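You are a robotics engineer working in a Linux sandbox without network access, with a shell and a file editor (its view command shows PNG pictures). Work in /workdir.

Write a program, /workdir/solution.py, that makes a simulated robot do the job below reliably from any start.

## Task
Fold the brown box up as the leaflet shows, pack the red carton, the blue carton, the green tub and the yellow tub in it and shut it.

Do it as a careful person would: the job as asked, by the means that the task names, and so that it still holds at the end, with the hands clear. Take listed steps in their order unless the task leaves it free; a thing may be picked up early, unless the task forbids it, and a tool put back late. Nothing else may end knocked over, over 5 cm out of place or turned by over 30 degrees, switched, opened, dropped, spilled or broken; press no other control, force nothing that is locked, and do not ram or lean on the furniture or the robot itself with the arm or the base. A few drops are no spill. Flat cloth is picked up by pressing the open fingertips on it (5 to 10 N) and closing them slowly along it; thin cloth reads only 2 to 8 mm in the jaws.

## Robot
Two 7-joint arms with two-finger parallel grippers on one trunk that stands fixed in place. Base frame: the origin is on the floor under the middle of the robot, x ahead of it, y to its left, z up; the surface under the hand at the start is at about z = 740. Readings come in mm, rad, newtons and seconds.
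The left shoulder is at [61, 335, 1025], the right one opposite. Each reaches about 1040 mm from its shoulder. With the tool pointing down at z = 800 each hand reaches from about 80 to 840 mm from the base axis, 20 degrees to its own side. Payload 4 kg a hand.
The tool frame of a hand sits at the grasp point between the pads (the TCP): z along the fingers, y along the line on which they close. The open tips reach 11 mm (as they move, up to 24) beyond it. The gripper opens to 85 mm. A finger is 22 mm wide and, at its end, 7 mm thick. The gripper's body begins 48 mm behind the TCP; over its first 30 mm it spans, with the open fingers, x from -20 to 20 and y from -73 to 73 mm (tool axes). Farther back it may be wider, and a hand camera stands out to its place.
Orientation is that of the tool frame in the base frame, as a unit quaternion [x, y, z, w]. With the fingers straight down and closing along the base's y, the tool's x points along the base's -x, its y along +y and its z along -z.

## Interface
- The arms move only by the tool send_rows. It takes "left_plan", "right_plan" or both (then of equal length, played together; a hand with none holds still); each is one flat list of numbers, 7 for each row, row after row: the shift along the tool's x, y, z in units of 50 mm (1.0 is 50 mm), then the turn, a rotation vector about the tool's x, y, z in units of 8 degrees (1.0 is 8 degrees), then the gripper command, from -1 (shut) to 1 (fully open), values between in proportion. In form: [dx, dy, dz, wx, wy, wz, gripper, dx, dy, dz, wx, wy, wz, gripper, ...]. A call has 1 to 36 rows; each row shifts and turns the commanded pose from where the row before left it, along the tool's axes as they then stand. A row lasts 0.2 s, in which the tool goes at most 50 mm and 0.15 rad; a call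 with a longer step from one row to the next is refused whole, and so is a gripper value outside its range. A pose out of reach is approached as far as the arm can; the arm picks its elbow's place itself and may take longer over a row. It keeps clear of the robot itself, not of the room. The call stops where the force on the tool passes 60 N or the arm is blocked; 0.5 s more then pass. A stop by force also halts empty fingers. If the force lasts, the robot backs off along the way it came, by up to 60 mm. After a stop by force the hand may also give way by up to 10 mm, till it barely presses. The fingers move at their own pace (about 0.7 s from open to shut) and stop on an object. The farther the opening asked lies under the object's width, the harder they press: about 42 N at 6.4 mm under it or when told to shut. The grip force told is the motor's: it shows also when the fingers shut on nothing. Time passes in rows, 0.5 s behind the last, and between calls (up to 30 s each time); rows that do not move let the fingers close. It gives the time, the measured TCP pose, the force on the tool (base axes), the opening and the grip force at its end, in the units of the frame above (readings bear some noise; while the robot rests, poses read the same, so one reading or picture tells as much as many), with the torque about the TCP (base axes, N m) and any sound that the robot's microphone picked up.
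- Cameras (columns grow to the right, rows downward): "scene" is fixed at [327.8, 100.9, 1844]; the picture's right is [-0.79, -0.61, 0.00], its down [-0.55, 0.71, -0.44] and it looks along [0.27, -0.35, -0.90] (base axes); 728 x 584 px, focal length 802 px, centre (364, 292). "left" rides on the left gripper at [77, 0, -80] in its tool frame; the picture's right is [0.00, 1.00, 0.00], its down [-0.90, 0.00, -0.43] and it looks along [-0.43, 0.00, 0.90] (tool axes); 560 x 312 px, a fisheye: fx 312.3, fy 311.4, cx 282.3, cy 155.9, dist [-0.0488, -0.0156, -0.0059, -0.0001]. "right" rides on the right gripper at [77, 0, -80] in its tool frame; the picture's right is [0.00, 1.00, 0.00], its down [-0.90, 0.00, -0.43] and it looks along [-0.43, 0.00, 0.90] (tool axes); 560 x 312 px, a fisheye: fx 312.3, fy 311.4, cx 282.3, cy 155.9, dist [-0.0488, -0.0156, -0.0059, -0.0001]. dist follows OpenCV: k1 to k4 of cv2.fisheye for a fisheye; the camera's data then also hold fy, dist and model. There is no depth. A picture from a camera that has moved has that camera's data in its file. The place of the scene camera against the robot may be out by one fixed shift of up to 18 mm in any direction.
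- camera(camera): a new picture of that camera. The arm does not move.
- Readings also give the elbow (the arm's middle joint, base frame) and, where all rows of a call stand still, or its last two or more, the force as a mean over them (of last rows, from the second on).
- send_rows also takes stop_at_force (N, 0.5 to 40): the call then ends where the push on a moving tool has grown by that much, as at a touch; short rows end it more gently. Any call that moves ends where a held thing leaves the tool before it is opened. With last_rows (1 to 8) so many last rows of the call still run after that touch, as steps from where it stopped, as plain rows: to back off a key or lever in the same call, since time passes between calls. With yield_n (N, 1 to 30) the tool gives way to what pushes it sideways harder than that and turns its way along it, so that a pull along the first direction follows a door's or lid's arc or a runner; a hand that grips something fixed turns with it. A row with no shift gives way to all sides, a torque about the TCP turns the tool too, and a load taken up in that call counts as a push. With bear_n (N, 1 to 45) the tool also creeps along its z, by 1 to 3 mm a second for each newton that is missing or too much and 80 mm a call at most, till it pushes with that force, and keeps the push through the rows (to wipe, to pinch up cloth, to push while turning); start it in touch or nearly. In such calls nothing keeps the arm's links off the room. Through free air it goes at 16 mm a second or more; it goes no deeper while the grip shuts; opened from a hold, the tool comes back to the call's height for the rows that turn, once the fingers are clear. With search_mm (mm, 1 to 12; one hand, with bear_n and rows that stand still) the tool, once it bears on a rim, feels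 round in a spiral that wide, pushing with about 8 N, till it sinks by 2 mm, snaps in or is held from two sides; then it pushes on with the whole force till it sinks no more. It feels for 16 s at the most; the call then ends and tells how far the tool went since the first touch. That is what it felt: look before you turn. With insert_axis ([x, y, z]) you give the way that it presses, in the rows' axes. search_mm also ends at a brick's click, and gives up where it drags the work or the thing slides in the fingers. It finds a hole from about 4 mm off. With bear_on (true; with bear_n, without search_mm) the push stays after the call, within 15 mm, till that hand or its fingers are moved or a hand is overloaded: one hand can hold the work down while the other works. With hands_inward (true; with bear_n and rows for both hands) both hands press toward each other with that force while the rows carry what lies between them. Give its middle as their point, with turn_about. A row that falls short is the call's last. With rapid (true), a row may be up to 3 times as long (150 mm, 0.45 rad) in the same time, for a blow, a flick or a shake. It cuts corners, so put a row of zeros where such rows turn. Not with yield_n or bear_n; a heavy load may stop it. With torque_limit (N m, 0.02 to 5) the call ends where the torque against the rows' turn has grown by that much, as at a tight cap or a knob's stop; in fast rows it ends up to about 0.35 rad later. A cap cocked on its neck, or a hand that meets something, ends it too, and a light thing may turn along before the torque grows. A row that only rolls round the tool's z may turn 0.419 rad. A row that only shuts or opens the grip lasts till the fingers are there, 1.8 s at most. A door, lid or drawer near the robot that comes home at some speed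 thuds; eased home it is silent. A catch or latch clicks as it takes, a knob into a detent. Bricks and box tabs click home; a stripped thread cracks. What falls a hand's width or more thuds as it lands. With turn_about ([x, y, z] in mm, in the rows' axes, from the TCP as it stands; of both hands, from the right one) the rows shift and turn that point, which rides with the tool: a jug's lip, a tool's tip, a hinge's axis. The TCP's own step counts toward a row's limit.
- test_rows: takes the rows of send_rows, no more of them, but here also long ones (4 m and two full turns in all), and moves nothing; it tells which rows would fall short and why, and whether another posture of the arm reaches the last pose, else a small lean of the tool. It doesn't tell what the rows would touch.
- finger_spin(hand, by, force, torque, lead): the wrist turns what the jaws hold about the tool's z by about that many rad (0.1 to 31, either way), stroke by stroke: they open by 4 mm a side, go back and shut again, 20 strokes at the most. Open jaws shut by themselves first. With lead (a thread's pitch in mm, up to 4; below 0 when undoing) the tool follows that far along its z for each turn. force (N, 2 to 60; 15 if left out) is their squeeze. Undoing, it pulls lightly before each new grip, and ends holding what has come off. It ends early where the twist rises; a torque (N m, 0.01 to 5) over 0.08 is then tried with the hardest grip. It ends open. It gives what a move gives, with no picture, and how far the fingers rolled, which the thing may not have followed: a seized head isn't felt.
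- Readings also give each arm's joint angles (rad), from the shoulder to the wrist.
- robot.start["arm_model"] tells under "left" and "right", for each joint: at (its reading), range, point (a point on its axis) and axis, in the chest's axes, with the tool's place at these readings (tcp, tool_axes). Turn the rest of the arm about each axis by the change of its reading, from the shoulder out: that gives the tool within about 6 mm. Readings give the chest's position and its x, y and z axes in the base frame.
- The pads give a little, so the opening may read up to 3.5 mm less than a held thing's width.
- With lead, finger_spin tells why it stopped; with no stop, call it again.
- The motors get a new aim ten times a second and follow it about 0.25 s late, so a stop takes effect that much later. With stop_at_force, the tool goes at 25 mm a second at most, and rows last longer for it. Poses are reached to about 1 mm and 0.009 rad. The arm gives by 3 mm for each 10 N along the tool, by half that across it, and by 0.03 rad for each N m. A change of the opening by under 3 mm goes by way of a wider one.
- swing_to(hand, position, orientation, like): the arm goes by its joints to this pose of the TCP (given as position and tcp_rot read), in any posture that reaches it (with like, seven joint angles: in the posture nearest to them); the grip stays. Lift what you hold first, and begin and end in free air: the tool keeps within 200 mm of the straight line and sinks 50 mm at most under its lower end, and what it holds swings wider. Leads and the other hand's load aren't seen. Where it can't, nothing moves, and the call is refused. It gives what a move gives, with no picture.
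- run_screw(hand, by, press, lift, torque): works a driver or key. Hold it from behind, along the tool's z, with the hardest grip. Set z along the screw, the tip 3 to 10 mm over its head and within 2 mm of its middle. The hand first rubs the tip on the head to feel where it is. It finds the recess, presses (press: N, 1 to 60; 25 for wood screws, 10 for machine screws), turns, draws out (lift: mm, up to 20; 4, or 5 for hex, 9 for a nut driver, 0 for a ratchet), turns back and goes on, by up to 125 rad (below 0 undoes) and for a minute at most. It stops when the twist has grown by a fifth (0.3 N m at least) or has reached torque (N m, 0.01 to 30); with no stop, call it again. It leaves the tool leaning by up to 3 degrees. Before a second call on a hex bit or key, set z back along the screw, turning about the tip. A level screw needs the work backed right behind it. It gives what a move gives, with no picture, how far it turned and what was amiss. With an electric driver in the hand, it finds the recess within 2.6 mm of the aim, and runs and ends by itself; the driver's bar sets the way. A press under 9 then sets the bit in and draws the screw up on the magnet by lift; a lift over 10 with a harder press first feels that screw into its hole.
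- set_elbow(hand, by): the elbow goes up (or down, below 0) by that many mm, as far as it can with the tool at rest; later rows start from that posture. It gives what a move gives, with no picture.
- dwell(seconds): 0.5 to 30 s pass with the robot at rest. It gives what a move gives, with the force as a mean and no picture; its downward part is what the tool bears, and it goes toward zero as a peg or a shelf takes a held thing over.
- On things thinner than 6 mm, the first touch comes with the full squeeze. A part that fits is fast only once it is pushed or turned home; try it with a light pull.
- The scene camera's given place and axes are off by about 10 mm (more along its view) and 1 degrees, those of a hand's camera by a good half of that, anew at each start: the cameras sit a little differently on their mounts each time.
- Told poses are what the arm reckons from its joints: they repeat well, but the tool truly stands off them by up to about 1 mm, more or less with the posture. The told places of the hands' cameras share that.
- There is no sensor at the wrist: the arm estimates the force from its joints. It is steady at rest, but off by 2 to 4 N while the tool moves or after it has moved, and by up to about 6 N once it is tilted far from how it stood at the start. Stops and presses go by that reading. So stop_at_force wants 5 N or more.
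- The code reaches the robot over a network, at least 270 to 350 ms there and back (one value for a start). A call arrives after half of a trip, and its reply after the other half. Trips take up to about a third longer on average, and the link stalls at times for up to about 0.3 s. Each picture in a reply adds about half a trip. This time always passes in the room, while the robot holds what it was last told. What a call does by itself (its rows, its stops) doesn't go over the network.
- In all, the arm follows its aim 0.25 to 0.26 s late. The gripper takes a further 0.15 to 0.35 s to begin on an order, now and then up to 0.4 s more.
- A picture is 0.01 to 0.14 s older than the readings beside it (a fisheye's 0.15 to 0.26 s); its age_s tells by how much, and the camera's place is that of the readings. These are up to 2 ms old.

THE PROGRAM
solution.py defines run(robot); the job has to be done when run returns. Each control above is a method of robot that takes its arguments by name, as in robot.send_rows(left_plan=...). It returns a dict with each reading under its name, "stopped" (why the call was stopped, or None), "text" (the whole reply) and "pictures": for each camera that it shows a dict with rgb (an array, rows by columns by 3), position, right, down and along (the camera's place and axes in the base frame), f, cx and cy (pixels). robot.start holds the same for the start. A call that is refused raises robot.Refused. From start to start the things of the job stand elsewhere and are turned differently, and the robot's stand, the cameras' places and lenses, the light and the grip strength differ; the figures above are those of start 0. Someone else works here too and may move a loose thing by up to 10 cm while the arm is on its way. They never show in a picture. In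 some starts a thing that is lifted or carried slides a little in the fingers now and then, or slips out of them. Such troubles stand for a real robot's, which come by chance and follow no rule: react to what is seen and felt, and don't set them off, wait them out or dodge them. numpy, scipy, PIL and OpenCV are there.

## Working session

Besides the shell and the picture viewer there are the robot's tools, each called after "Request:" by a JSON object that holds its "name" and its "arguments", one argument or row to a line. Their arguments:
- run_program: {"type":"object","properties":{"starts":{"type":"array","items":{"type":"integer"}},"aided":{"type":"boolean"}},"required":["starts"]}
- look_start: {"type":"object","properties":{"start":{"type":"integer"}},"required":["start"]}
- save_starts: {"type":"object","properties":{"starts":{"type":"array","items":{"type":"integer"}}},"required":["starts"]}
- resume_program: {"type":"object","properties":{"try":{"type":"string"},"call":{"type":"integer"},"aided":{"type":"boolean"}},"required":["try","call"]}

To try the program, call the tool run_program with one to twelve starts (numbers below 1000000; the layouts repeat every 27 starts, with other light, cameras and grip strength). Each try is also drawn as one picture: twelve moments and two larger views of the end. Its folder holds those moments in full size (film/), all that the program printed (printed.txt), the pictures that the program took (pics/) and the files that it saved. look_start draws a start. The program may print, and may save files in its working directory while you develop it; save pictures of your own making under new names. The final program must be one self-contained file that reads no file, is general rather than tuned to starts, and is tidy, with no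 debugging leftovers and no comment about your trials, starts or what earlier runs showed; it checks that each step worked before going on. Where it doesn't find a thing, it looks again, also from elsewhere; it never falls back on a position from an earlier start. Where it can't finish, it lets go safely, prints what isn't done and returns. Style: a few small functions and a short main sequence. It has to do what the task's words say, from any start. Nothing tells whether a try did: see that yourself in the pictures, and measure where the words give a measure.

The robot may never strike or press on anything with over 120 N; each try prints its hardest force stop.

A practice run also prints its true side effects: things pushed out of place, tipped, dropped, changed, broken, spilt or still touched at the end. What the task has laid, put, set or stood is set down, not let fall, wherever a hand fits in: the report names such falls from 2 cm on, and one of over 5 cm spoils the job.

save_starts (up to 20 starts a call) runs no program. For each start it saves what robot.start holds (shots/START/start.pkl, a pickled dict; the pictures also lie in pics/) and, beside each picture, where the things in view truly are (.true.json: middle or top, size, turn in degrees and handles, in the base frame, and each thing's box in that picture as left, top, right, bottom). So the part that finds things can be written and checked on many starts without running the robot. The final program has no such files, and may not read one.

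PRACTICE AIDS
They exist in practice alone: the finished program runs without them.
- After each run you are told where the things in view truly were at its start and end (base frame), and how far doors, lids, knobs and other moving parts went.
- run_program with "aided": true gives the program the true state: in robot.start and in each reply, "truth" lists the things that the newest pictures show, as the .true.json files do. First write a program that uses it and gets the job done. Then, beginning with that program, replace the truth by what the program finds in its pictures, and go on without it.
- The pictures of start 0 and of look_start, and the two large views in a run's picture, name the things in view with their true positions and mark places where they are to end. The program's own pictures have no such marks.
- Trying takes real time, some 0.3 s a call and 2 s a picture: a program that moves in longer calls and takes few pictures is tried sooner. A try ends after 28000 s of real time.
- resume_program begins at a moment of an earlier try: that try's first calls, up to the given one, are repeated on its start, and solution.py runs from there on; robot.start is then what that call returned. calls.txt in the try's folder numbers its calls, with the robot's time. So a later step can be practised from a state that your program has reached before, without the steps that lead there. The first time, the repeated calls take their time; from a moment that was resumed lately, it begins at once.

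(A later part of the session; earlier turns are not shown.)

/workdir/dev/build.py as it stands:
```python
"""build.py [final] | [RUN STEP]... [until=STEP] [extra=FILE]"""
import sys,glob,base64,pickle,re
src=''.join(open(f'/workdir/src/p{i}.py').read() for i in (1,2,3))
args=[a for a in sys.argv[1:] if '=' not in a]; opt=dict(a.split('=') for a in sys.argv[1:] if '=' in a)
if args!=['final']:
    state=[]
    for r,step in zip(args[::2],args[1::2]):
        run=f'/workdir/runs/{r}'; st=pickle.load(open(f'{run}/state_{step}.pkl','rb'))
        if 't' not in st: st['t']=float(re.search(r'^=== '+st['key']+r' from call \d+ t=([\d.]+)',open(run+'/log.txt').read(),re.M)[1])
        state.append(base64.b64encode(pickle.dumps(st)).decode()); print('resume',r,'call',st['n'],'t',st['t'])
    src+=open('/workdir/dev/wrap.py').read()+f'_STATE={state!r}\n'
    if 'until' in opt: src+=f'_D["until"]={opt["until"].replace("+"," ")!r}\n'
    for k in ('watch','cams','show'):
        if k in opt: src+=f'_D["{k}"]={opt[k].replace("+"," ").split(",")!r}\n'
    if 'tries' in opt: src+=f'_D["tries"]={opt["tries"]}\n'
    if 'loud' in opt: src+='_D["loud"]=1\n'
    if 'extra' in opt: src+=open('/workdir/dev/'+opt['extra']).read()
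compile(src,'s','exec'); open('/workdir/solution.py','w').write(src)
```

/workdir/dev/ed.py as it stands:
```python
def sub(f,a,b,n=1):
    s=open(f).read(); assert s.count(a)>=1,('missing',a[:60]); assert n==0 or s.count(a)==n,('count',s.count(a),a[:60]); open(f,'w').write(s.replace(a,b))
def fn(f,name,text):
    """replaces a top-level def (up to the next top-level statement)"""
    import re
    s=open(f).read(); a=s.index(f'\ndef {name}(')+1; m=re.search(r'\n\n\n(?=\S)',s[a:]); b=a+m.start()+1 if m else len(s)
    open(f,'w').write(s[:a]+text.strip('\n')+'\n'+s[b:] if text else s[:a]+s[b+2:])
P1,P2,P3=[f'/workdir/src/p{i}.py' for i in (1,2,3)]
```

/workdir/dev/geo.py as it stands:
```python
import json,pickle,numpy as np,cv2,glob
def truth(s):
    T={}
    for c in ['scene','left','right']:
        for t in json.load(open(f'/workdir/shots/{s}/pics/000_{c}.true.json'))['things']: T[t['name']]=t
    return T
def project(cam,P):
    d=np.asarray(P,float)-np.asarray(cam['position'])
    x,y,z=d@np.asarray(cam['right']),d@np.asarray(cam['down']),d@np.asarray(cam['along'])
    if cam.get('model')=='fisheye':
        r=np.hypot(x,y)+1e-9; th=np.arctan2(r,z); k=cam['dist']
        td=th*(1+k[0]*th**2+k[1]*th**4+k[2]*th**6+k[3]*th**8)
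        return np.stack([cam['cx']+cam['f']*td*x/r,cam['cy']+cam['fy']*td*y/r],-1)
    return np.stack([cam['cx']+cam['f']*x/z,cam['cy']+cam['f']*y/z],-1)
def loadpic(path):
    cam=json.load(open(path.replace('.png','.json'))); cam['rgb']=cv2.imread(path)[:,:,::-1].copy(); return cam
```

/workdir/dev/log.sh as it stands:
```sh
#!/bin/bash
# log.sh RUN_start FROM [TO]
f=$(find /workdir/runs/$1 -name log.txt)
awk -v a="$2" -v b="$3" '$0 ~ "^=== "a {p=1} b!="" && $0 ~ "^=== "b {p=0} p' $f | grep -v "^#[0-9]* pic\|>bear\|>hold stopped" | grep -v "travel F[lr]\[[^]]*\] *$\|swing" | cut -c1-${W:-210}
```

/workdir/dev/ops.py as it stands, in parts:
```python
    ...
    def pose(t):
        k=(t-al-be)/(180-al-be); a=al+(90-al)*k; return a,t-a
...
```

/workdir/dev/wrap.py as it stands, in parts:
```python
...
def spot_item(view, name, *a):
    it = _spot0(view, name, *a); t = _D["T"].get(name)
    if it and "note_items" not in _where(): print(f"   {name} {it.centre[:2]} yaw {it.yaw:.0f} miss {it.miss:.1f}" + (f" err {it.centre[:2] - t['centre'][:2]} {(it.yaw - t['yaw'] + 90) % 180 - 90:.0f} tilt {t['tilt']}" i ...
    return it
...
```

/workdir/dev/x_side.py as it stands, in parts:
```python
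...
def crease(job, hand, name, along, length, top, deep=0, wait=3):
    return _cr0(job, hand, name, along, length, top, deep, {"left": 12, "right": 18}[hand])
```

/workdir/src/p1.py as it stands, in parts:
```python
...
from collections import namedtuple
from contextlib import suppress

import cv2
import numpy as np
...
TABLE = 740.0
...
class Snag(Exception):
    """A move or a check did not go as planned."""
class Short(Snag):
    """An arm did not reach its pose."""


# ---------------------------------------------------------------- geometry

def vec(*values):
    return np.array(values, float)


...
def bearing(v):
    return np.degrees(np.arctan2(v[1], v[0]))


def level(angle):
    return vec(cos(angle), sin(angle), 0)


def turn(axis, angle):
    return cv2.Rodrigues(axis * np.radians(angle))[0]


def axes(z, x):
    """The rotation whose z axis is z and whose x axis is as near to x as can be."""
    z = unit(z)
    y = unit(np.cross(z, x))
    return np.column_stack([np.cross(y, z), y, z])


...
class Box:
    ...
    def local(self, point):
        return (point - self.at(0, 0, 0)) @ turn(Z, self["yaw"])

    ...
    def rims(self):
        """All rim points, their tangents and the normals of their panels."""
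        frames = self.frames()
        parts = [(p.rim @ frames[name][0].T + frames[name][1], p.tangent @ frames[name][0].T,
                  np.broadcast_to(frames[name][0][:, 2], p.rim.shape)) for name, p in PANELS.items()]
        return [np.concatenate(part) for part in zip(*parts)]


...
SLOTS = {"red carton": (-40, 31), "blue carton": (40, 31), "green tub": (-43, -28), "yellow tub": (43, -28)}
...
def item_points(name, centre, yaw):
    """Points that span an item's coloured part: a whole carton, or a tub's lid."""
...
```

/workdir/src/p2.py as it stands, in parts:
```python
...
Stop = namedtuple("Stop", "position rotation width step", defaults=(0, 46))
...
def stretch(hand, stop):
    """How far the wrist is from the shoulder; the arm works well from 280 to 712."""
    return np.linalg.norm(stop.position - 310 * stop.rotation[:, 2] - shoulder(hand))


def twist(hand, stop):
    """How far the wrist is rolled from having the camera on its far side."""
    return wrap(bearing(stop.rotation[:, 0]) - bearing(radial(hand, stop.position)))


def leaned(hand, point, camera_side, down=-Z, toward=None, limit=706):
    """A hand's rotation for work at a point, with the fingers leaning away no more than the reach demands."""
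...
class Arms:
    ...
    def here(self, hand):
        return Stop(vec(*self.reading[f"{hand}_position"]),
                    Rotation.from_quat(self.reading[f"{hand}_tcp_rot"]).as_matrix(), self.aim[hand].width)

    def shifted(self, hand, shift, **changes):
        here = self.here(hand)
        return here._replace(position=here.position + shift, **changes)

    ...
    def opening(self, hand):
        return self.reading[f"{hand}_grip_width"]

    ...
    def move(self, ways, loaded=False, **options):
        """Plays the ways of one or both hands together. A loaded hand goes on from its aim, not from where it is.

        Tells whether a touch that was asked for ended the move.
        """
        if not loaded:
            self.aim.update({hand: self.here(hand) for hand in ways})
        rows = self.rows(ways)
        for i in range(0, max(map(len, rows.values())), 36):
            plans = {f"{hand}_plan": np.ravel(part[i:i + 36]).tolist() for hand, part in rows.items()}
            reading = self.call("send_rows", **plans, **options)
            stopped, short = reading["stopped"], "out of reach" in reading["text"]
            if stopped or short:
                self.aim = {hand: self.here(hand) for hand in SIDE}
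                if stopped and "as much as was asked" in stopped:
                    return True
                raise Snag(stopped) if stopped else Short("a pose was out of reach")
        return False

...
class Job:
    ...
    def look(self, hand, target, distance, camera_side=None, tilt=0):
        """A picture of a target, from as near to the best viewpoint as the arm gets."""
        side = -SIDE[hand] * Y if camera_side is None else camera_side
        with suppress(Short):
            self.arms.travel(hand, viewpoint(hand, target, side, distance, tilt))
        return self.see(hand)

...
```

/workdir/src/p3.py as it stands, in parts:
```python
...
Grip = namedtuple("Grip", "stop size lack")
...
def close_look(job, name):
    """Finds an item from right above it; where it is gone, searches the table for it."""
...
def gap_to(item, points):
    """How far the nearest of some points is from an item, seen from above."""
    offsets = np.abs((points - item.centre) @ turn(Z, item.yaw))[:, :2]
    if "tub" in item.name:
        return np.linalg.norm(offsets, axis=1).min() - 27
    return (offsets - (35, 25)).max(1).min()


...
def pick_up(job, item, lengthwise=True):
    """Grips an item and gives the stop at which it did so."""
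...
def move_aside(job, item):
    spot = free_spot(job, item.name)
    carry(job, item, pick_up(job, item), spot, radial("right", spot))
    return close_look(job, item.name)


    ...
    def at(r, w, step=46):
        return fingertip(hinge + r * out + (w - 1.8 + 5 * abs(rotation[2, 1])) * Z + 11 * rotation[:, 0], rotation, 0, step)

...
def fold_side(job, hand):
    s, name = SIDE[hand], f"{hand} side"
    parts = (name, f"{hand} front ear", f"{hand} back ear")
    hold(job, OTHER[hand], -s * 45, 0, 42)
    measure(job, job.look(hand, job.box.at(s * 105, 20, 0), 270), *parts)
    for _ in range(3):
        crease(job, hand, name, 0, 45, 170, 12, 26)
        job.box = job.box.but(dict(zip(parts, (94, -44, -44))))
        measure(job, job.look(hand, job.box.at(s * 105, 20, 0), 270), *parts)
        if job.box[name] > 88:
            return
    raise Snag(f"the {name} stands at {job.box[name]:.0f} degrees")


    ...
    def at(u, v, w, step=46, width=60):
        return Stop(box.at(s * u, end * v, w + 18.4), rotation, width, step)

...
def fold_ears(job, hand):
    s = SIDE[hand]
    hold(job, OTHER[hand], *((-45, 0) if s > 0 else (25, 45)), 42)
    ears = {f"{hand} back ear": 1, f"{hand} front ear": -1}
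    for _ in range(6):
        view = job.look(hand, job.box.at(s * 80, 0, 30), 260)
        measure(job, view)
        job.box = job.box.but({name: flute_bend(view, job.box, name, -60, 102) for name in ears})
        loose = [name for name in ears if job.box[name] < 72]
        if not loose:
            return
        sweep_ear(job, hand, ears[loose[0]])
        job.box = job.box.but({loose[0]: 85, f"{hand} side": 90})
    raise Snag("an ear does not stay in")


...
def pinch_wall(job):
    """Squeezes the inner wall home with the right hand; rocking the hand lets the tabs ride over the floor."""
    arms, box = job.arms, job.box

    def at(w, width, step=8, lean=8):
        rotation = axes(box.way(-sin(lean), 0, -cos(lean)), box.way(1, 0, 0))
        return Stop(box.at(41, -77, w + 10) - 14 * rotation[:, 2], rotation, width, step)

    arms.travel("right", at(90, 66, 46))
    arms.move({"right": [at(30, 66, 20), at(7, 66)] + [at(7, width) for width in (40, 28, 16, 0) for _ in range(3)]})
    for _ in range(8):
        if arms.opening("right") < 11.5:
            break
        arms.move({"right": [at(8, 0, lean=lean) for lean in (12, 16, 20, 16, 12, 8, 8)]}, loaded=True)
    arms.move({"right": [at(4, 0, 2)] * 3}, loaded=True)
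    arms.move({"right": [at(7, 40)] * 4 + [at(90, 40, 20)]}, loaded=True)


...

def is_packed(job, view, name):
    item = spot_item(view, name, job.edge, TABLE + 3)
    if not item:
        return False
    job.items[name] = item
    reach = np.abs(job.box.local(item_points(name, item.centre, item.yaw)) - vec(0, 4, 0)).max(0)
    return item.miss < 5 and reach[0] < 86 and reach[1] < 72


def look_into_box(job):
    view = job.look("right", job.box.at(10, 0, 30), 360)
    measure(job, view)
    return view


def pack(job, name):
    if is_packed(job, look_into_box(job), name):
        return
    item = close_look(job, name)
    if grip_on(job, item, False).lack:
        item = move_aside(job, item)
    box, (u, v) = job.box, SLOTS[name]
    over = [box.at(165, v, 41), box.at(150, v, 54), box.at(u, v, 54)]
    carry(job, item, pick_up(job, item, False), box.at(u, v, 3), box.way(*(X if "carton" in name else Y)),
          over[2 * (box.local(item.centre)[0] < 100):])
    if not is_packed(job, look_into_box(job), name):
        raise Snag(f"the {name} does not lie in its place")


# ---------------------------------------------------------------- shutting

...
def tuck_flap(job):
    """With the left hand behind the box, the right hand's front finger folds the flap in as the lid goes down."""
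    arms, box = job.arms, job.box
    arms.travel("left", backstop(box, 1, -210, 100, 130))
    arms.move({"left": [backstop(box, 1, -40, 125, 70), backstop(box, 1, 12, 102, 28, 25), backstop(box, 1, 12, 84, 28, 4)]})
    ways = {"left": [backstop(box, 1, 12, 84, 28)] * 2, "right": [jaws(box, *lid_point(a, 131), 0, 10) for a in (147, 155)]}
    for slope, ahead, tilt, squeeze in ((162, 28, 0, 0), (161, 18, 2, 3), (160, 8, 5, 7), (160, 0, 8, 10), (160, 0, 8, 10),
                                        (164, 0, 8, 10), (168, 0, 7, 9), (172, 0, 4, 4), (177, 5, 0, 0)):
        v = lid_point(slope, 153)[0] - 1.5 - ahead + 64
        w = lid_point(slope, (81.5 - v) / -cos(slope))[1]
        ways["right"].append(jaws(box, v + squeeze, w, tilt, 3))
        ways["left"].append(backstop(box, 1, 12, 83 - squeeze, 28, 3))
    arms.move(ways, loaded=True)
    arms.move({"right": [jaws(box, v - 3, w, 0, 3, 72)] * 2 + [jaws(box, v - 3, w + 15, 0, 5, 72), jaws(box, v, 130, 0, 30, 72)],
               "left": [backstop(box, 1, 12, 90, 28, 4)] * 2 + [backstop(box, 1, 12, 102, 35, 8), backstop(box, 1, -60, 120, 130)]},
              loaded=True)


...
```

```bash
cd /workdir; cat > /tmp/e1.py <<'EOF'
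import sys; sys.path.insert(0,'/workdir/dev')
from ed import *
sub(P1,'''    """An arm did not reach its pose."""
''','''    """An arm did not reach its pose."""


class Slip(Snag):
    """What was between the fingers has left them."""
''')
sub(P2,'''                raise Snag(stopped) if stopped else Short("a pose was out of reach")
''','''                if not stopped:
                    raise Short("a pose was out of reach")
                raise (Slip if "left the tool" in stopped else Snag)(stopped)
''')
sub(P3,'''    arms.move(ways, loaded=True)
''','''    with suppress(Slip):
        arms.move(ways, loaded=True)
''')
sub(P3,'crease(job, hand, name, 0, 45, 170, 12, 26)','crease(job, hand, name, 0, 45, 170, 12, 18)')
sub(P3,'(94, -44, -44)','(92, -43, -43)')
sub(P3,'if job.box[name] > 88:','if job.box[name] > 86:')
sub(P3,'''    for _ in range(6):
        view = job.look(hand, job.box.at(s * 80''','''    for _ in range(8):
        view = job.look(hand, job.box.at(s * 80''')
fn(P3,'grip_on','''
def room_around(job, item, side, width):
    """How far the open hand over an item keeps from the other items and from the parts of the box that stand up."""
    frame = axes(Z, side)
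    fingers = item.centre + np.array([(x, k * (width / 2 + y), 0) for x in (-13, 0, 13) for y in (0, 12)
                                      for k in (-1, 1)]) @ frame.T
    gaps = [gap_to(other, fingers) for other in job.items.values() if other.name != item.name]
    x, y, z = ((job.box.rims()[0] - item.centre) @ frame).T
    to_fingers = np.maximum(np.abs(x) - 13, np.abs(y) - width / 2 - 9)
    to_body = np.maximum(np.abs(x - 40) - 67, np.abs(y) - 77)
    return min(12, *gaps, *to_fingers[z > 10], *to_body[z > 60])


def grip_on(job, item, lengthwise=True):
    """The best open-fingered stop on an item, the item's width between the fingers and how much room or reach lacks."""
    choices = []
    if "tub" in item.name:
        grips = [(heading, 54) for heading in range(0, 360, 15)]
    else:
        grips = [(item.yaw + k * 90, 70 if k % 2 else 50) for k in range(4) if lengthwise or k % 2 == 0]
    for (heading, size), slack in product(grips, (22, 11)):
        side, width = level(heading), min(size + slack, 85)
        rotation = leaned("right", item.centre + 10 * Z, side, toward=side)
        stop = Stop(item.centre + (32 - 8 * rotation[2, 0]) * Z, rotation, width)
        gap = room_around(job, item, side, width)
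        lack = (max(0, 3 - gap) + max(0, abs(twist("right", stop)) - 140)
                + max(0, stretch("right", stop._replace(position=stop.position + 75 * Z)) - 710))
        cost = (abs(twist("right", stop) + 20) + 25 * (12 - gap) + 2 * (size - 50) + 150 * rotation[2, 0]
                + 16 * (22 - slack) + 30 * lack)
        choices.append((cost, Grip(stop, size, lack)))
    return min(choices, key=lambda choice: choice[0])[1]
''')
sub(P1,'from contextlib import suppress\n','from contextlib import suppress\nfrom itertools import product\n')
fn(P3,'carry','''
def headroom(job, item, start, end):
    """The z at which an item is carried along a line to clear all below it, also if it slides in the fingers."""
    others = [item_points(*other[:3]) for other in job.items.values() if other.name != item.name]
    points = np.concatenate([job.box.rims()[0], *others])
    near = np.linalg.norm(points[:, None, :2] - np.linspace(start, end, 60)[:, :2], axis=2).min(1) < 55
    return points[near, 2].max(initial=TABLE + 3) + 29


def take_along(job, item, held, rotation, points):
    """Carries a gripped item from point to point and lowers it on the last; tells whether it got down."""
    arms, way = job.arms, [job.arms.here("right")]
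    for start, end in zip(points, points[1:]):
        z = headroom(job, item, start, end)
        way += [Stop(vec(*start[:2], z) + held, way[-1].rotation, 30, 14), Stop(vec(*end[:2], z) + held, rotation, 30, 36)]
    try:
        arms.move({"right": way[1:]})
        arms.move({"right": [Stop(points[-1] + held - Z, rotation, 30, 5)]}, stop_at_force=9)
    finally:
        below = arms.here("right").position - held
        job.items[item.name] = item._replace(centre=vec(*below[:2], TABLE))
    return below[2] < points[-1][2] + 24


def carry(job, item, grip, spot, camera_side, via=()):
    """Sets a gripped item down on a spot; if something is in the way there, it goes back to where it was."""
    arms, held, points = job.arms, grip.position - item.centre, [item.centre, *via, spot]
    rotation = turn(Z, bearing(camera_side) - bearing(grip.rotation[:, 0])) @ grip.rotation
    width = arms.opening("right") + 12
    arrived = take_along(job, item, held, rotation, points)
    if not arrived:
        take_along(job, item, held, grip.rotation, points[::-1])
    arms.move({"right": [arms.shifted("right", 0 * Z, width=width)] * 2
                        + [arms.shifted("right", up * Z, width=width, step=step) for up, step in ((40, 15), (100, 46))]})
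    if not arrived:
        raise Snag(f"the {item.name} met something on its way down")
''')
fn(P3,'is_packed','''
def is_packed(job, view, name):
    item = spot_item(view, name, job.edge, TABLE + 3)
    if not item or item.miss > 5:
        return False
    job.items[name] = item
    reach = np.abs(job.box.local(item_points(name, item.centre, item.yaw)) - vec(0, 4, 0)).max(0)
    return reach[0] < 92 and reach[1] < 74 and np.linalg.norm(item.centre - job.box.at(*SLOTS[name], 3)) < 16
''')
fn(P3,'pack','''
def pack(job, name):
    """Puts an item in its place in the box; one that has slipped into it is taken up and set down again."""
    inside = is_packed(job, look_into_box(job), name)
    item = close_look(job, name)
    if grip_on(job, item, False).lack:
        if inside:
            return
        item = move_aside(job, item)
    box, (u, v) = job.box, SLOTS[name]
    via = [box.at(175, v, 0)] if box.local(item.centre)[0] > 175 or box.local(item.centre)[1] > 90 else []
    carry(job, item, pick_up(job, item, False), box.at(u, v, 3), box.way(*(X if "carton" in name else Y)), via)
    if not is_packed(job, look_into_box(job), name):
        raise Snag(f"the {name} does not lie in its place")
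''')
EOF
python3 /tmp/e1.py; python3 dev/build.py final; cat dev/fake.py | head -40; for s in 1 2 3 5 6 8 9 11 15; do sh dev/log.sh 062_start$s "pack red" "shut" | grep "carton \[\|tub \[" | awk '{printf "%s ", $0}' | tr -s ' ' | cut -c1-600; echo; done
```

```text
import sys,pickle,time,json,inspect,importlib.util
import numpy as np, cv2
from scipy.spatial.transform import Rotation as Rot
from geo import truth
np.set_printoptions(precision=1,suppress=True,linewidth=170)
import os; os.system('cd /workdir/src; cat p1.py p2.py p3.py > /tmp/sol.py')
spec=importlib.util.spec_from_file_location('sol','/tmp/sol.py'); S=importlib.util.module_from_spec(spec); spec.loader.exec_module(S)
X,Y,Z=np.eye(3)
def spheres(h,p,R,w):
    L=[((x,s*(w/2+4),z),6) for x in(-5,5) for s in(-1,1) for z in (17,5,-10)]+[((0,s*(w/2*.5+30),-35),14) for s in (-1,1)]+[((0,s*(50+w/8.5),-62),16) for s in (-1,1)]+[((0,0,z),40) for z in (-95,-130)]+[((0,0,z),48) for z in (-170,-220,-265,-310)]+[((77,0,-90),26),((50,0,-110),25)]
    P=np.array([p+R@np.array(a,float) for a,_ in L]); r=[b for _,b in L]
    W=p-310*R[:,2]; sh=S.shoulder(h); d=W-sh; n=np.linalg.norm(d); a=(420**2-314**2+n*n)/(2*n); up=Z-d*(d@Z)/n/n; up/=np.linalg.norm(up)
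    E=sh+d/n*a+up*np.sqrt(max(420**2-a*a,0))
    arm=[W+(E-W)*k for k in np.linspace(0,1,7)]
    return np.vstack([P,arm]),np.array(r+[48]*7)
class Fake:
    class Refused(Exception): pass
    def __init__(s,n):
        s.start=pickle.load(open(f'/workdir/shots/{n}/start.pkl','rb')); s.last=dict(s.start); s.t=0; s.calls=0
        s.p={h:np.array(s.start[h+'_position']) for h in S.SIDE}; s.R={h:Rot.from_quat(s.start[h+'_tcp_rot']).as_matrix() for h in S.SIDE}; s.w={h:85 for h in S.SIDE}; s.F={h:0*Z for h in S.SIDE}
        T=truth(n); b=T['brown box']; s.box=S.Box(*b['centre'][:2],b['yaw']); s.job=None
        s.items={k:S.Item(k,np.array([*T[k]['centre'][:2],740.]),T[k]['yaw'],0) for k in S.SLOTS if k in T}
        if len(s.items)<4: print('missing items',s.items.keys())
        s.edge=280 if n in(7,11,15,16,20,23,26) else 330 if n in(1,3,6,8,14,17,21,24,25) else 380
        s.held=None; s.stats={}; s.follow=False; s.touch={}
    def where(s):
        st=[f.function for f in inspect.stack(0) if f.filename=='/tmp/sol.py' and f.function not in('call','move','run','attempt','fold_pack_and_shut','<lambda>','<listcomp>')]
        return '>'.join(st[::-1][:3])
    def reply(s,**k):
        s.calls+=1; s.t+=0.85
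        r={'stopped':None,'text':'heard: click, click' if 'press_down' in s.where() else '','time_s':s.t,'pictures':{}}
        for h in S.SIDE:
            r[h+'_position']=s.p[h].tolist(); r[h+'_tcp_rot']=Rot.from_matrix(s.R[h]).as_quat().tolist(); r[h+'_force']=s.F[h].tolist(); r[h+'_grip_width']=s.w[h]
        if 'raise_back' in s.where() and s.w['right']<1: r['right_grip_width']=2
        if s.held: r['right_grip_width']=s.held[3]
        r.update(k); return r
    def check(s,hs,wh):
        a,ra=spheres('left',s.p['left'],s.R['left'],s.w['left']); b,rb=spheres('right',s.p['right'],s.R['right'],s.w['right'])
        d=(np.linalg.norm(a[:,None]-b[None],axis=2)-ra[:,None]-rb[None]).min()
        st=s.stats.setdefault(wh,{'gap':1e9,'far':0,'near':1e9,'tw':0,'low':1e9,'rows':0}); st['gap']=min(st['gap'],d); st['rows']+=1
 red carton [ 459.7 -561. ] yaw -29 miss 1.2 err [-2.3 -0. ] -0 tilt 0 red carton [ 489.3 -113.5] yaw 74 miss 2.4 err [0.3 3.5] 2 tilt 0 blue carton [ 518.8 -659.7] yaw -36 miss 1.1 err [-2.2 0.3] -1 tilt 0 blue carton [ 464.3 -192.4] yaw 72 miss 0.7 err [-0.7 0.6] -1 tilt 0 green tub [ 701. -500.8] yaw 5 miss 0.8 err [-1. 1.2] 75 tilt 0 green tub [433.3 -93.9] yaw -7 miss 0.5 err [-0.7 2.1] 50 tilt 0 yellow tub [ 582.6 -537. ] yaw 3 miss 1.1 err [-1.4 0. ] -18 tilt 0 yellow tub [ 407. -179.7] yaw 7 miss 1.6 err [-2. -0.7] -41 tilt 0 

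 red carton [ 650.7 -439.7] yaw 79 miss 1.5 err [-2.3 1.3] -0 tilt 0 red carton [ 533. -115.7] yaw 92 miss 2.5 err [-0. 5.3] 1 tilt 0 blue carton [ 469.7 -580.3] yaw 59 miss 1.5 err [-1.3 0.7] -1 tilt 0 blue carton [ 524. -358.3] yaw 85 miss 3.9 err [-4. 0.7] -1 tilt 0 blue carton [ 525.8 -358.4] yaw 85 miss 1.5 err [-2.2 0.6] -1 tilt 0 blue carton [ 533.3 -197.6] yaw 92 miss 0.8 err [-1.7 2.4] 1 tilt 0 green tub [ 612.1 -580.8] yaw -2 miss 0.9 err [-0.9 1.2] -44 tilt 0 green tub [ 475.5 -114.1] yaw -0 miss 0.3 err [-1.5 3.9] -88 tilt 0 yellow tub [ 536. -485.2] yaw 5 miss 1.2 err [-2. 0.8] -9

 red carton [ 639.8 -538.8] yaw -20 miss 1.2 err [-1.2 1.2] -0 tilt 0 red carton [ 482.4 -109.8] yaw 89 miss 2.6 err [0.4 3.2] 2 tilt 0 blue carton [ 461.4 -698.5] yaw 48 miss 1.4 err [-0.6 2.5] 0 tilt 0 blue carton [ 477.6 -192.8] yaw 86 miss 0.8 err [-0.4 1.2] -1 tilt 0 green tub [ 444.1 -521.5] yaw 1 miss 0.8 err [-0.9 2.5] -11 tilt 0 green tub [ 423.9 -103.5] yaw 1 miss 0.3 err [-0.1 2.5] -53 tilt 0 yellow tub [ 543.6 -623.3] yaw 5 miss 1.1 err [-1.4 1.7] 4 tilt 0 yellow tub [ 417.9 -193. ] yaw 6 miss 1.1 err [-1.1 -0. ] -37 tilt 0 

 red carton [ 630.2 -479.8] yaw 76 miss 1.4 err [-1.8 1.2] 0 tilt 0 red carton [ 533.3 -107.2] yaw 91 miss 2.6 err [-0.7 5.8] 2 tilt 0 blue carton [ 469.9 -659.5] yaw -39 miss 1.2 err [-1.1 1.5] 0 tilt 0 blue carton [ 532.4 -191.1] yaw 89 miss 1.1 err [-0.6 1.9] -0 tilt 0 green tub [ 456.1 -496.9] yaw -6 miss 0.7 err [-0.9 1.1] -11 tilt 0 green tub [ 474.2 -104.6] yaw 7 miss 0.5 err [-1.8 3.4] -42 tilt 0 yellow tub [ 545.6 -560.6] yaw -1 miss 1.0 err [-0.4 1.4] 3 tilt 0 yellow tub [ 474.3 -195.2] yaw 11 miss 1.4 err [-0.7 -0.2] -30 tilt 0 

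 red carton [ 539.2 -441.4] yaw -13 miss 1.3 err [ 0.2 -0.4] -1 tilt 0 red carton [ 496.6 -123.8] yaw 91 miss 1.9 err [0.6 1.2] 1 tilt 0 blue carton [ 539. -560.2] yaw -26 miss 1.5 err [-0. -1.2] -0 tilt 0 blue carton [ 494.3 -204.8] yaw 90 miss 0.9 err [ 0.3 -0.8] 1 tilt 0 green tub [ 437.6 -500.8] yaw 3 miss 0.8 err [ 0.6 -0.8] 45 tilt 0 green tub [ 435.4 -121.2] yaw -7 miss 0.3 err [-0.6 0.8] -8 tilt 0 yellow tub [ 684.3 -450.7] yaw -6 miss 1.2 err [ 0.3 -0.7] -61 tilt 0 yellow tub [ 434.3 -209.1] yaw 21 miss 1.6 err [-0.7 -2.1] -62 tilt 0 

 red carton [ 461.4 -519.3] yaw 156 miss 1.2 err [2.4 0.7] 1 tilt 0 red carton [ 499.7 -117.3] yaw 92 miss 3.0 err [3.7 5.7] 1 tilt 0 blue carton [ 660.6 -438.3] yaw 171 miss 1.3 err [2.6 1.7] 1 tilt 0 blue carton [ 501.6 -199.5] yaw 91 miss 1.2 err [3.6 2.5] 1 tilt 0 green tub [ 569.8 -560. ] yaw 2 miss 0.8 err [2.8 1. ] 38 tilt 0 green tub [ 439.2 -120.1] yaw -1 miss 0.4 err [1.2 1.9] -11 tilt 0 yellow tub [ 541.7 -441.2] yaw 3 miss 1.1 err [2.7 0.8] 54 tilt 0 yellow tub [ 442.6 -208.8] yaw 11 miss 1.4 err [3.6 0.2] 32 tilt 0 

 red carton [ 513.4 -459.8] yaw 76 miss 1.6 err [1.4 0.2] 1 tilt 0 red carton [ 541.7 -108.7] yaw 92 miss 2.8 err [1.7 4.3] 2 tilt 0 blue carton [ 635.6 -460.1] yaw -12 miss 1.3 err [ 1.6 -0.1] 0 tilt 0 blue carton [ 542.6 -189.8] yaw 91 miss 1.0 err [2.6 1.2] 1 tilt 0 green tub [ 517.5 -622. ] yaw -0 miss 0.8 err [1.5 0. ] -14 tilt 0 green tub [ 481.5 -108.4] yaw 0 miss 0.4 err [1.5 1.6] -61 tilt 0 yellow tub [ 826.2 -511.1] yaw -22 miss 0.9 err [ 1.2 -0.1] -16 tilt 0 yellow tub [ 482.1 -198. ] yaw 2 miss 1.4 err [ 2.1 -1. ] -22 tilt 0 

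 red carton [ 580.9 -499.8] yaw 163 miss 1.3 err [1.9 0.2] 0 tilt 0 red carton [ 485.9 -111.4] yaw 92 miss 2.3 err [1.9 3.6] 2 tilt 0 blue carton [ 461.8 -580.7] yaw -32 miss 1.2 err [ 1.8 -1.7] -1 tilt 0 blue carton [ 486.1 -193.6] yaw 91 miss 0.8 err [2.1 1.4] 1 tilt 0 green tub [ 469.7 -451.4] yaw -0 miss 0.9 err [ 1.7 -1.4] -11 tilt 0 green tub [ 424.1 -112.1] yaw 8 miss 0.7 err [0.1 1.9] -36 tilt 0 yellow tub [ 680.3 -442.4] yaw 12 miss 1.3 err [ 1.3 -0.4] -18 tilt 0 yellow tub [ 425.8 -201.3] yaw 21 miss 1.8 err [ 1.8 -1.3] -39 tilt 0 

 red carton [ 520.7 -518.2] yaw 157 miss 1.3 err [-1.3 -1.2] 1 tilt 0 red carton [ 485. -116.5] yaw 91 miss 1.5 err [-2. 1.5] 1 tilt 0 blue carton [ 580.3 -621.4] yaw 152 miss 1.4 err [-1.7 -1.4] 1 tilt 0 blue carton [ 486.2 -197.1] yaw 90 miss 0.9 err [-0.8 -0.1] 0 tilt 0 green tub [ 691.9 -529.7] yaw 3 miss 0.8 err [-1.1 -0.7] 76 tilt 0 green tub [ 425.5 -114.1] yaw 4 miss 0.3 err [-1.5 -0.1] 47 tilt 0 yellow tub [ 447.7 -703.1] yaw 10 miss 1.1 err [-1.3 -1.1] 16 tilt 0 yellow tub [ 425.9 -201.2] yaw 11 miss 1.3 err [-1.1 -2.2] -42 tilt 0 
```

```bash
cd /workdir; python3 - <<'EOF'
import sys; sys.path.insert(0,'/workdir/dev')
from ed import *
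sub(P3,'reach[0] < 92 and reach[1] < 74','reach[0] < 86 and reach[1] < 72')
sub(P3,'''    via = [box.at(175, v, 0)] if box.local(item.centre)[0] > 175 or box.local(item.centre)[1] > 90 else []
''','''    via = [box.at(175, v, 0)] if (box.local(item.centre)[:2] > (175, 90)).any() else []
''')
EOF
cd dev; timeout 250 python3 fake.py 10 2>&1 | tail -50 | cut -c1-150
```

```text
The box is folded, packed and shut.
start 10: sim 714s calls 288 cpu 7s
   stand_back {'gap': 270, 'far': 582, 'near': 489, 'tw': 170, 'low': 273, 'rows': 16}
   fold_wing>crease {'gap': 75, 'far': 729, 'near': 658, 'tw': 123, 'low': 38, 'rows': 182}
```

```bash
cd /workdir; python3 dev/build.py tries=4
```

```text
(no output)
```

Request:
{"name": "run_program", "arguments": {
  "starts": [10,12,13,14,16,17,18,19,22,23,24,25],
  "aided": true
}}

```text
start 10: the program ran to its end; ended at 766 s after 303 calls; force stops 0; side effects: none; picture: runs/065_start10/film.png
truly, at the start (base frame, mm): brown box middle [603.0, -236.0, 741.0], turned -83.0 degrees; red carton middle [535.0, 3.0, 756.0], turned -127.0 degrees; brown box inside top [604.0, -236.0, 743.0], turned -83.0 degrees; blue carton middle [736.0, 53.0, 756.0], turned -110.0 degrees; green tub middle [571.0, -603.0, 756.0], turned -50.0 degrees; yellow tub middle [810.0, -410.0, 756.0], turned -7.0 degrees; brown box left front ear middle [482.0, -131.0, 741.0], turned to -0.0 degrees (shut 90.0, open 0.0); brown box right front ear middle [512.0, -368.0, 741.0], turned to -0.0 degrees (shut 90.0, open 0.0); brown box left side middle [588.0, -118.0, 741.0], turned to 0.0 degrees (shut 90.0, open 0.0); brown box inner wall middle [448.0, -256.0, 741.0], turned to 0.0 degrees (shut 90.0, open 0.0); brown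 box wall top middle [474.0, -252.0, 741.0], turned to -0.0 degrees (shut 90.0, open 0.0); brown box front wall middle [499.0, -249.0, 741.0], turned to -0.0 degrees (shut 90.0, open 0.0); brown box right side middle [618.0, -354.0, 741.0], turned to 0.0 degrees (shut 90.0, open 0.0); brown box left back ear middle [691.0, -105.0, 741.0], turned to 0.0 degrees (shut 90.0, open 0.0); brown box right back ear middle [721.0, -341.0, 741.0], turned to 0.0 degrees (shut 90.0, open 0.0)
truly, at the end (base frame, mm): brown box middle [512.0, -159.0, 741.0], turned -89.0 degrees; brown box inside top [514.0, -159.0, 743.0], turned -89.0 degrees; green tub middle [482.0, -118.0, 759.0], turned -4.0 degrees; brown box right side middle [514.0, -255.0, 764.0], turned to 90.5 degrees (shut 90.0, open 0.0); brown box right lid wing middle [518.0, -248.0, 769.0], turned to 100.3 degrees (shut 90.0, open 0.0); brown box right back ear middle [592.0, -228.0, 764.0], turned to 89.4 degrees (shut 90.0, open 0.0); brown box left side middle [510.0, -63.0, 764.0], turned to 90.5 degrees (shut 90.0, open 0.0); brown box left lid wing middle [514.0, -70.0, 769.0], turned to 100.2 degrees (shut 90.0, open 0.0); brown box wall top middle [434.0, -161.0, 787.0], turned to 90.3 degrees (shut 90.0, open 0.0); brown box lid middle [519.0, -159.0, 786.0], turned to 93.4 degrees (shut 90.0, open 0.0); brown box lid flap middle [442.0, -161.0, 767.0], turned to 86.2 degrees (shut 90.0, open 0.0); brown box inner wall middle [437.0, -161.0, 764.0], turned to 88.8 degrees (shut 90.0, open 0.0); brown box front wall middle [430.0, -161.0, 764.0], turned to 89.3 degrees (shut 90.0, open 0.0); brown box left back ear middle [589.0, -86.0, 764.0], turned to 89.4 degrees (shut 90.0, open 0.0); brown box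 back wall middle [595.0, -157.0, 764.0], turned to 87.3 degrees (shut 90.0, open 0.0)
truly, parts that move: brown box left front ear turns from 90 (shut) to 0 (open) degrees: -0 at the start, -78.9 to 151.8 on the way, 89.6 at the end; brown box right front ear turns from 90 (shut) to 0 (open) degrees: -0 at the start, -78.9 to 151.9 on the way, 89.6 at the end; brown box left side turns from 90 (shut) to 0 (open) degrees: 0 at the start, 0 to 161.3 on the way, 90.5 at the end; brown box inner wall turns from 90 (shut) to 0 (open) degrees: 0 at the start, 0 to 105.7 on the way, 88.8 at the end; brown box wall top turns from 90 (shut) to 0 (open) degrees: -0 at the start, -0 to 98.2 on the way, 90.3 at the end; brown box front wall turns from 90 (shut) to 0 (open) degrees: -0 at the start, -0 to 90.6 on the way, 89.3 at the end; brown box right side turns from 90 (shut) to 0 (open) degrees: 0 at the start, 0 to 161.5 on the way, 90.5 at the end; brown box left back ear turns from 90 (shut) to 0 (open) degrees: 0 at the start, -78.8 to 155.3 on the way, 89.4 at the end
pack green tub: the green tub is not square in the fingers
The box is folded, packed and shut.
end t= 765.6 calls 303

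start 12: the program ran to its end; ended at 808 s after 309 calls; force stops 0; side effects: none; picture: runs/065_start12/film.png
truly, at the start (base frame, mm): brown box middle [556.0, -214.0, 741.0], turned -114.0 degrees; red carton middle [847.0, -88.0, 756.0], turned 138.0 degrees; brown box inside top [558.0, -214.0, 743.0], turned -114.0 degrees; blue carton middle [693.0, -32.0, 756.0], turned 27.0 degrees; green tub middle [532.0, -511.0, 756.0], turned 101.0 degrees; yellow tub middle [810.0, -525.0, 756.0], turned -22.0 degrees; brown box left front ear middle [508.0, -61.0, 741.0], turned to -0.0 degrees (shut 90.0, open 0.0); brown box inner wall middle [414.0, -149.0, 741.0], turned to -0.0 degrees (shut 90.0, open 0.0); brown box wall top middle [438.0, -160.0, 741.0], turned to -0.0 degrees (shut 90.0, open 0.0); brown box front wall middle [461.0, -171.0, 741.0], turned to -0.0 degrees (shut 90.0, open 0.0); brown box right side middle [507.0, -322.0, 741.0], turned to 0.0 degrees (shut 90.0, open 0.0); brown box right back ear middle [601.0, -365.0, 741.0], turned to 0.0 degrees (shut 90.0, open 0.0); brown box left side middle [605.0, -105.0, 741.0], turned to 0.0 degrees (shut 90.0, open 0.0); brown box right front ear middle [410.0, -278.0, 741.0], turned to -0.0 degrees (shut 90.0, open 0.0); brown box right lid wing middle [699.0, -398.0, 741.0], turned to 0.0 degrees (shut 90.0, open 0.0); brown box back wall middle [651.0, -257.0, 741.0], turned to -0.0 degrees (shut 90.0, open 0.0)
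truly, at the end (base frame, mm): brown box middle [510.0, -149.0, 741.0], turned -91.0 degrees; brown box inside top [512.0, -149.0, 743.0], turned -91.0 degrees; blue carton middle [539.0, -191.0, 759.0], turned -92.0 degrees; green tub middle [481.0, -107.0, 759.0], turned 145.0 degrees; brown box right side middle [507.0, -245.0, 764.0], turned to 90.5 degrees (shut 90.0, open 0.0); brown box right lid wing middle [512.0, -238.0, 768.0], turned to 100.4 degrees (shut 90.0, open 0.0); ball knob middle [715.0, 392.0, 754.0], turned -90.0 degrees; brown box left side middle [512.0, -53.0, 764.0], turned to 90.4 degrees (shut 90.0, open 0.0); brown box right back ear middle [587.0, -222.0, 764.0], turned to 89.4 degrees (shut 90.0, open 0.0); brown box left lid wing middle [517.0, -60.0, 768.0], turned to 100.2 degrees (shut 90.0, open 0.0); brown box lid middle [517.0, -149.0, 785.0], turned to 94.0 degrees (shut 90.0, open 0.0); brown box left back ear middle [590.0, -80.0, 764.0], turned to 89.4 degrees (shut 90.0, open 0.0); brown box wall top middle [431.0, -147.0, 786.0], turned to 91.0 degrees (shut 90.0, open 0.0); brown box lid flap middle [440.0, -147.0, 765.0], turned to 85.6 degrees (shut 90.0, open 0.0); brown box inner wall middle [435.0, -147.0, 764.0], turned to 88.1 degrees (shut 90.0, open 0.0); brown box front wall middle [428.0, -147.0, 764.0], turned to 89.4 degrees (shut 90.0, open 0.0)
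truly, parts that move: brown box left front ear turns from 90 (shut) to 0 (open) degrees: -0 at the start, -78.8 to 151.1 on the way, 89.6 at the end; brown box inner wall turns from 90 (shut) to 0 (open) degrees: -0 at the start, -0 to 108.1 on the way, 88.1 at the end; brown box wall top turns from 90 (shut) to 0 (open) degrees: -0 at the start, -0 to 98.3 on the way, 91 at the end; brown box front wall turns from 90 (shut) to 0 (open) degrees: -0 at the start, -0 to 90.6 on the way, 89.4 at the end; brown box right side turns from 90 (shut) to 0 (open) degrees: 0 at the start, 0 to 161.5 on the way, 90.5 at the end; brown box right back ear turns from 90 (shut) to 0 (open) degrees: 0 at the start, -78.8 to 156 on the way, 89.4 at the end; brown box left side turns from 90 (shut) to 0 (open) degrees: 0 at the start, 0 to 161.2 on the way, 90.4 at the end; brown box right front ear turns from 90 (shut) to 0 (open) degrees: -0 at the start, -78.9 to 151.6 on the way, 89.6 at the end
The box is folded, packed and shut.
end t= 808.0 calls 309

start 13: the program ran to its end; ended at 696 s after 269 calls; force stops 0; side effects: none; picture: runs/065_start13/film.png
truly, at the start (base frame, mm): brown box middle [621.0, -264.0, 741.0], turned -93.0 degrees; red carton middle [691.0, -34.0, 756.0], turned 167.0 degrees; brown box inside top [622.0, -264.0, 743.0], turned -93.0 degrees; blue carton middle [588.0, -19.0, 756.0], turned 18.0 degrees; green tub middle [559.0, -490.0, 756.0], turned 29.0 degrees; yellow tub middle [650.0, -481.0, 756.0], turned -139.0 degrees; brown box right front ear middle [508.0, -377.0, 741.0], turned to -0.0 degrees (shut 90.0, open 0.0); brown box left front ear middle [520.0, -140.0, 741.0], turned to -0.0 degrees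 (shut 90.0, open 0.0); brown box right side middle [615.0, -383.0, 741.0], turned to 0.0 degrees (shut 90.0, open 0.0); brown box wall top middle [491.0, -257.0, 741.0], turned to -0.0 degrees (shut 90.0, open 0.0); brown box inner wall middle [465.0, -256.0, 741.0], turned to 0.0 degrees (shut 90.0, open 0.0); brown box front wall middle [517.0, -259.0, 741.0], turned to -0.0 degrees (shut 90.0, open 0.0); brown box left side middle [627.0, -145.0, 741.0], turned to 0.0 degrees (shut 90.0, open 0.0); brown box right back ear middle [718.0, -388.0, 741.0], turned to 0.0 degrees (shut 90.0, open 0.0); brown box left back ear middle [731.0, -151.0, 741.0], turned to 0.0 degrees (shut 90.0, open 0.0); brown box back wall middle [725.0, -270.0, 741.0], turned to -0.0 degrees (shut 90.0, open 0.0)
truly, at the end (base frame, mm): brown box middle [503.0, -145.0, 742.0], turned -90.0 degrees; red carton middle [473.0, -579.0, 756.0], turned 150.0 degrees; brown box inside top [505.0, -145.0, 743.0], turned -90.0 degrees; blue carton middle [594.0, -600.0, 756.0], turned -26.0 degrees; green tub middle [559.0, -490.0, 756.0], turned 29.0 degrees; yellow tub middle [650.0, -481.0, 756.0], turned -139.0 degrees; brown box right side middle [502.0, -241.0, 764.0], turned to 90.5 degrees (shut 90.0, open 0.0); brown box left side middle [503.0, -49.0, 764.0], turned to 90.5 degrees (shut 90.0, open 0.0); brown box right back ear middle [583.0, -216.0, 764.0], turned to 84.7 degrees (shut 90.0, open 0.0); brown box left back ear middle [583.0, -74.0, 764.0], turned to 86.6 degrees (shut 90.0, open 0.0); brown box wall top middle [424.0, -145.0, 786.0], turned to 90.7 degrees (shut 90.0, open 0.0); brown box right lid wing middle [709.0, -235.0, 758.0], turned to 100.6 degrees (shut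 90.0, open 0.0); brown box inner wall middle [428.0, -145.0, 764.0], turned to 88.4 degrees (shut 90.0, open 0.0); brown box front wall middle [421.0, -145.0, 764.0], turned to 89.4 degrees (shut 90.0, open 0.0)
truly, parts that move: brown box right front ear turns from 90 (shut) to 0 (open) degrees: -0 at the start, -78.9 to 151.6 on the way, 89.6 at the end; brown box left front ear turns from 90 (shut) to 0 (open) degrees: -0 at the start, -78.9 to 153.1 on the way, 89.6 at the end; brown box right side turns from 90 (shut) to 0 (open) degrees: 0 at the start, 0 to 161.5 on the way, 90.5 at the end; brown box wall top turns from 90 (shut) to 0 (open) degrees: -0 at the start, -0 to 98.2 on the way, 90.7 at the end; brown box inner wall turns from 90 (shut) to 0 (open) degrees: 0 at the start, 0 to 109.4 on the way, 88.4 at the end; brown box front wall turns from 90 (shut) to 0 (open) degrees: -0 at the start, -0 to 90.6 on the way, 89.4 at the end; brown box left side turns from 90 (shut) to 0 (open) degrees: 0 at the start, -0.1 to 161.3 on the way, 90.5 at the end; brown box right back ear turns from 90 (shut) to 0 (open) degrees: 0 at the start, -78.9 to 153 on the way, 84.7 at the end
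raise_back : the flap is not in the fingers
raise_back : the flap is not in the fingers
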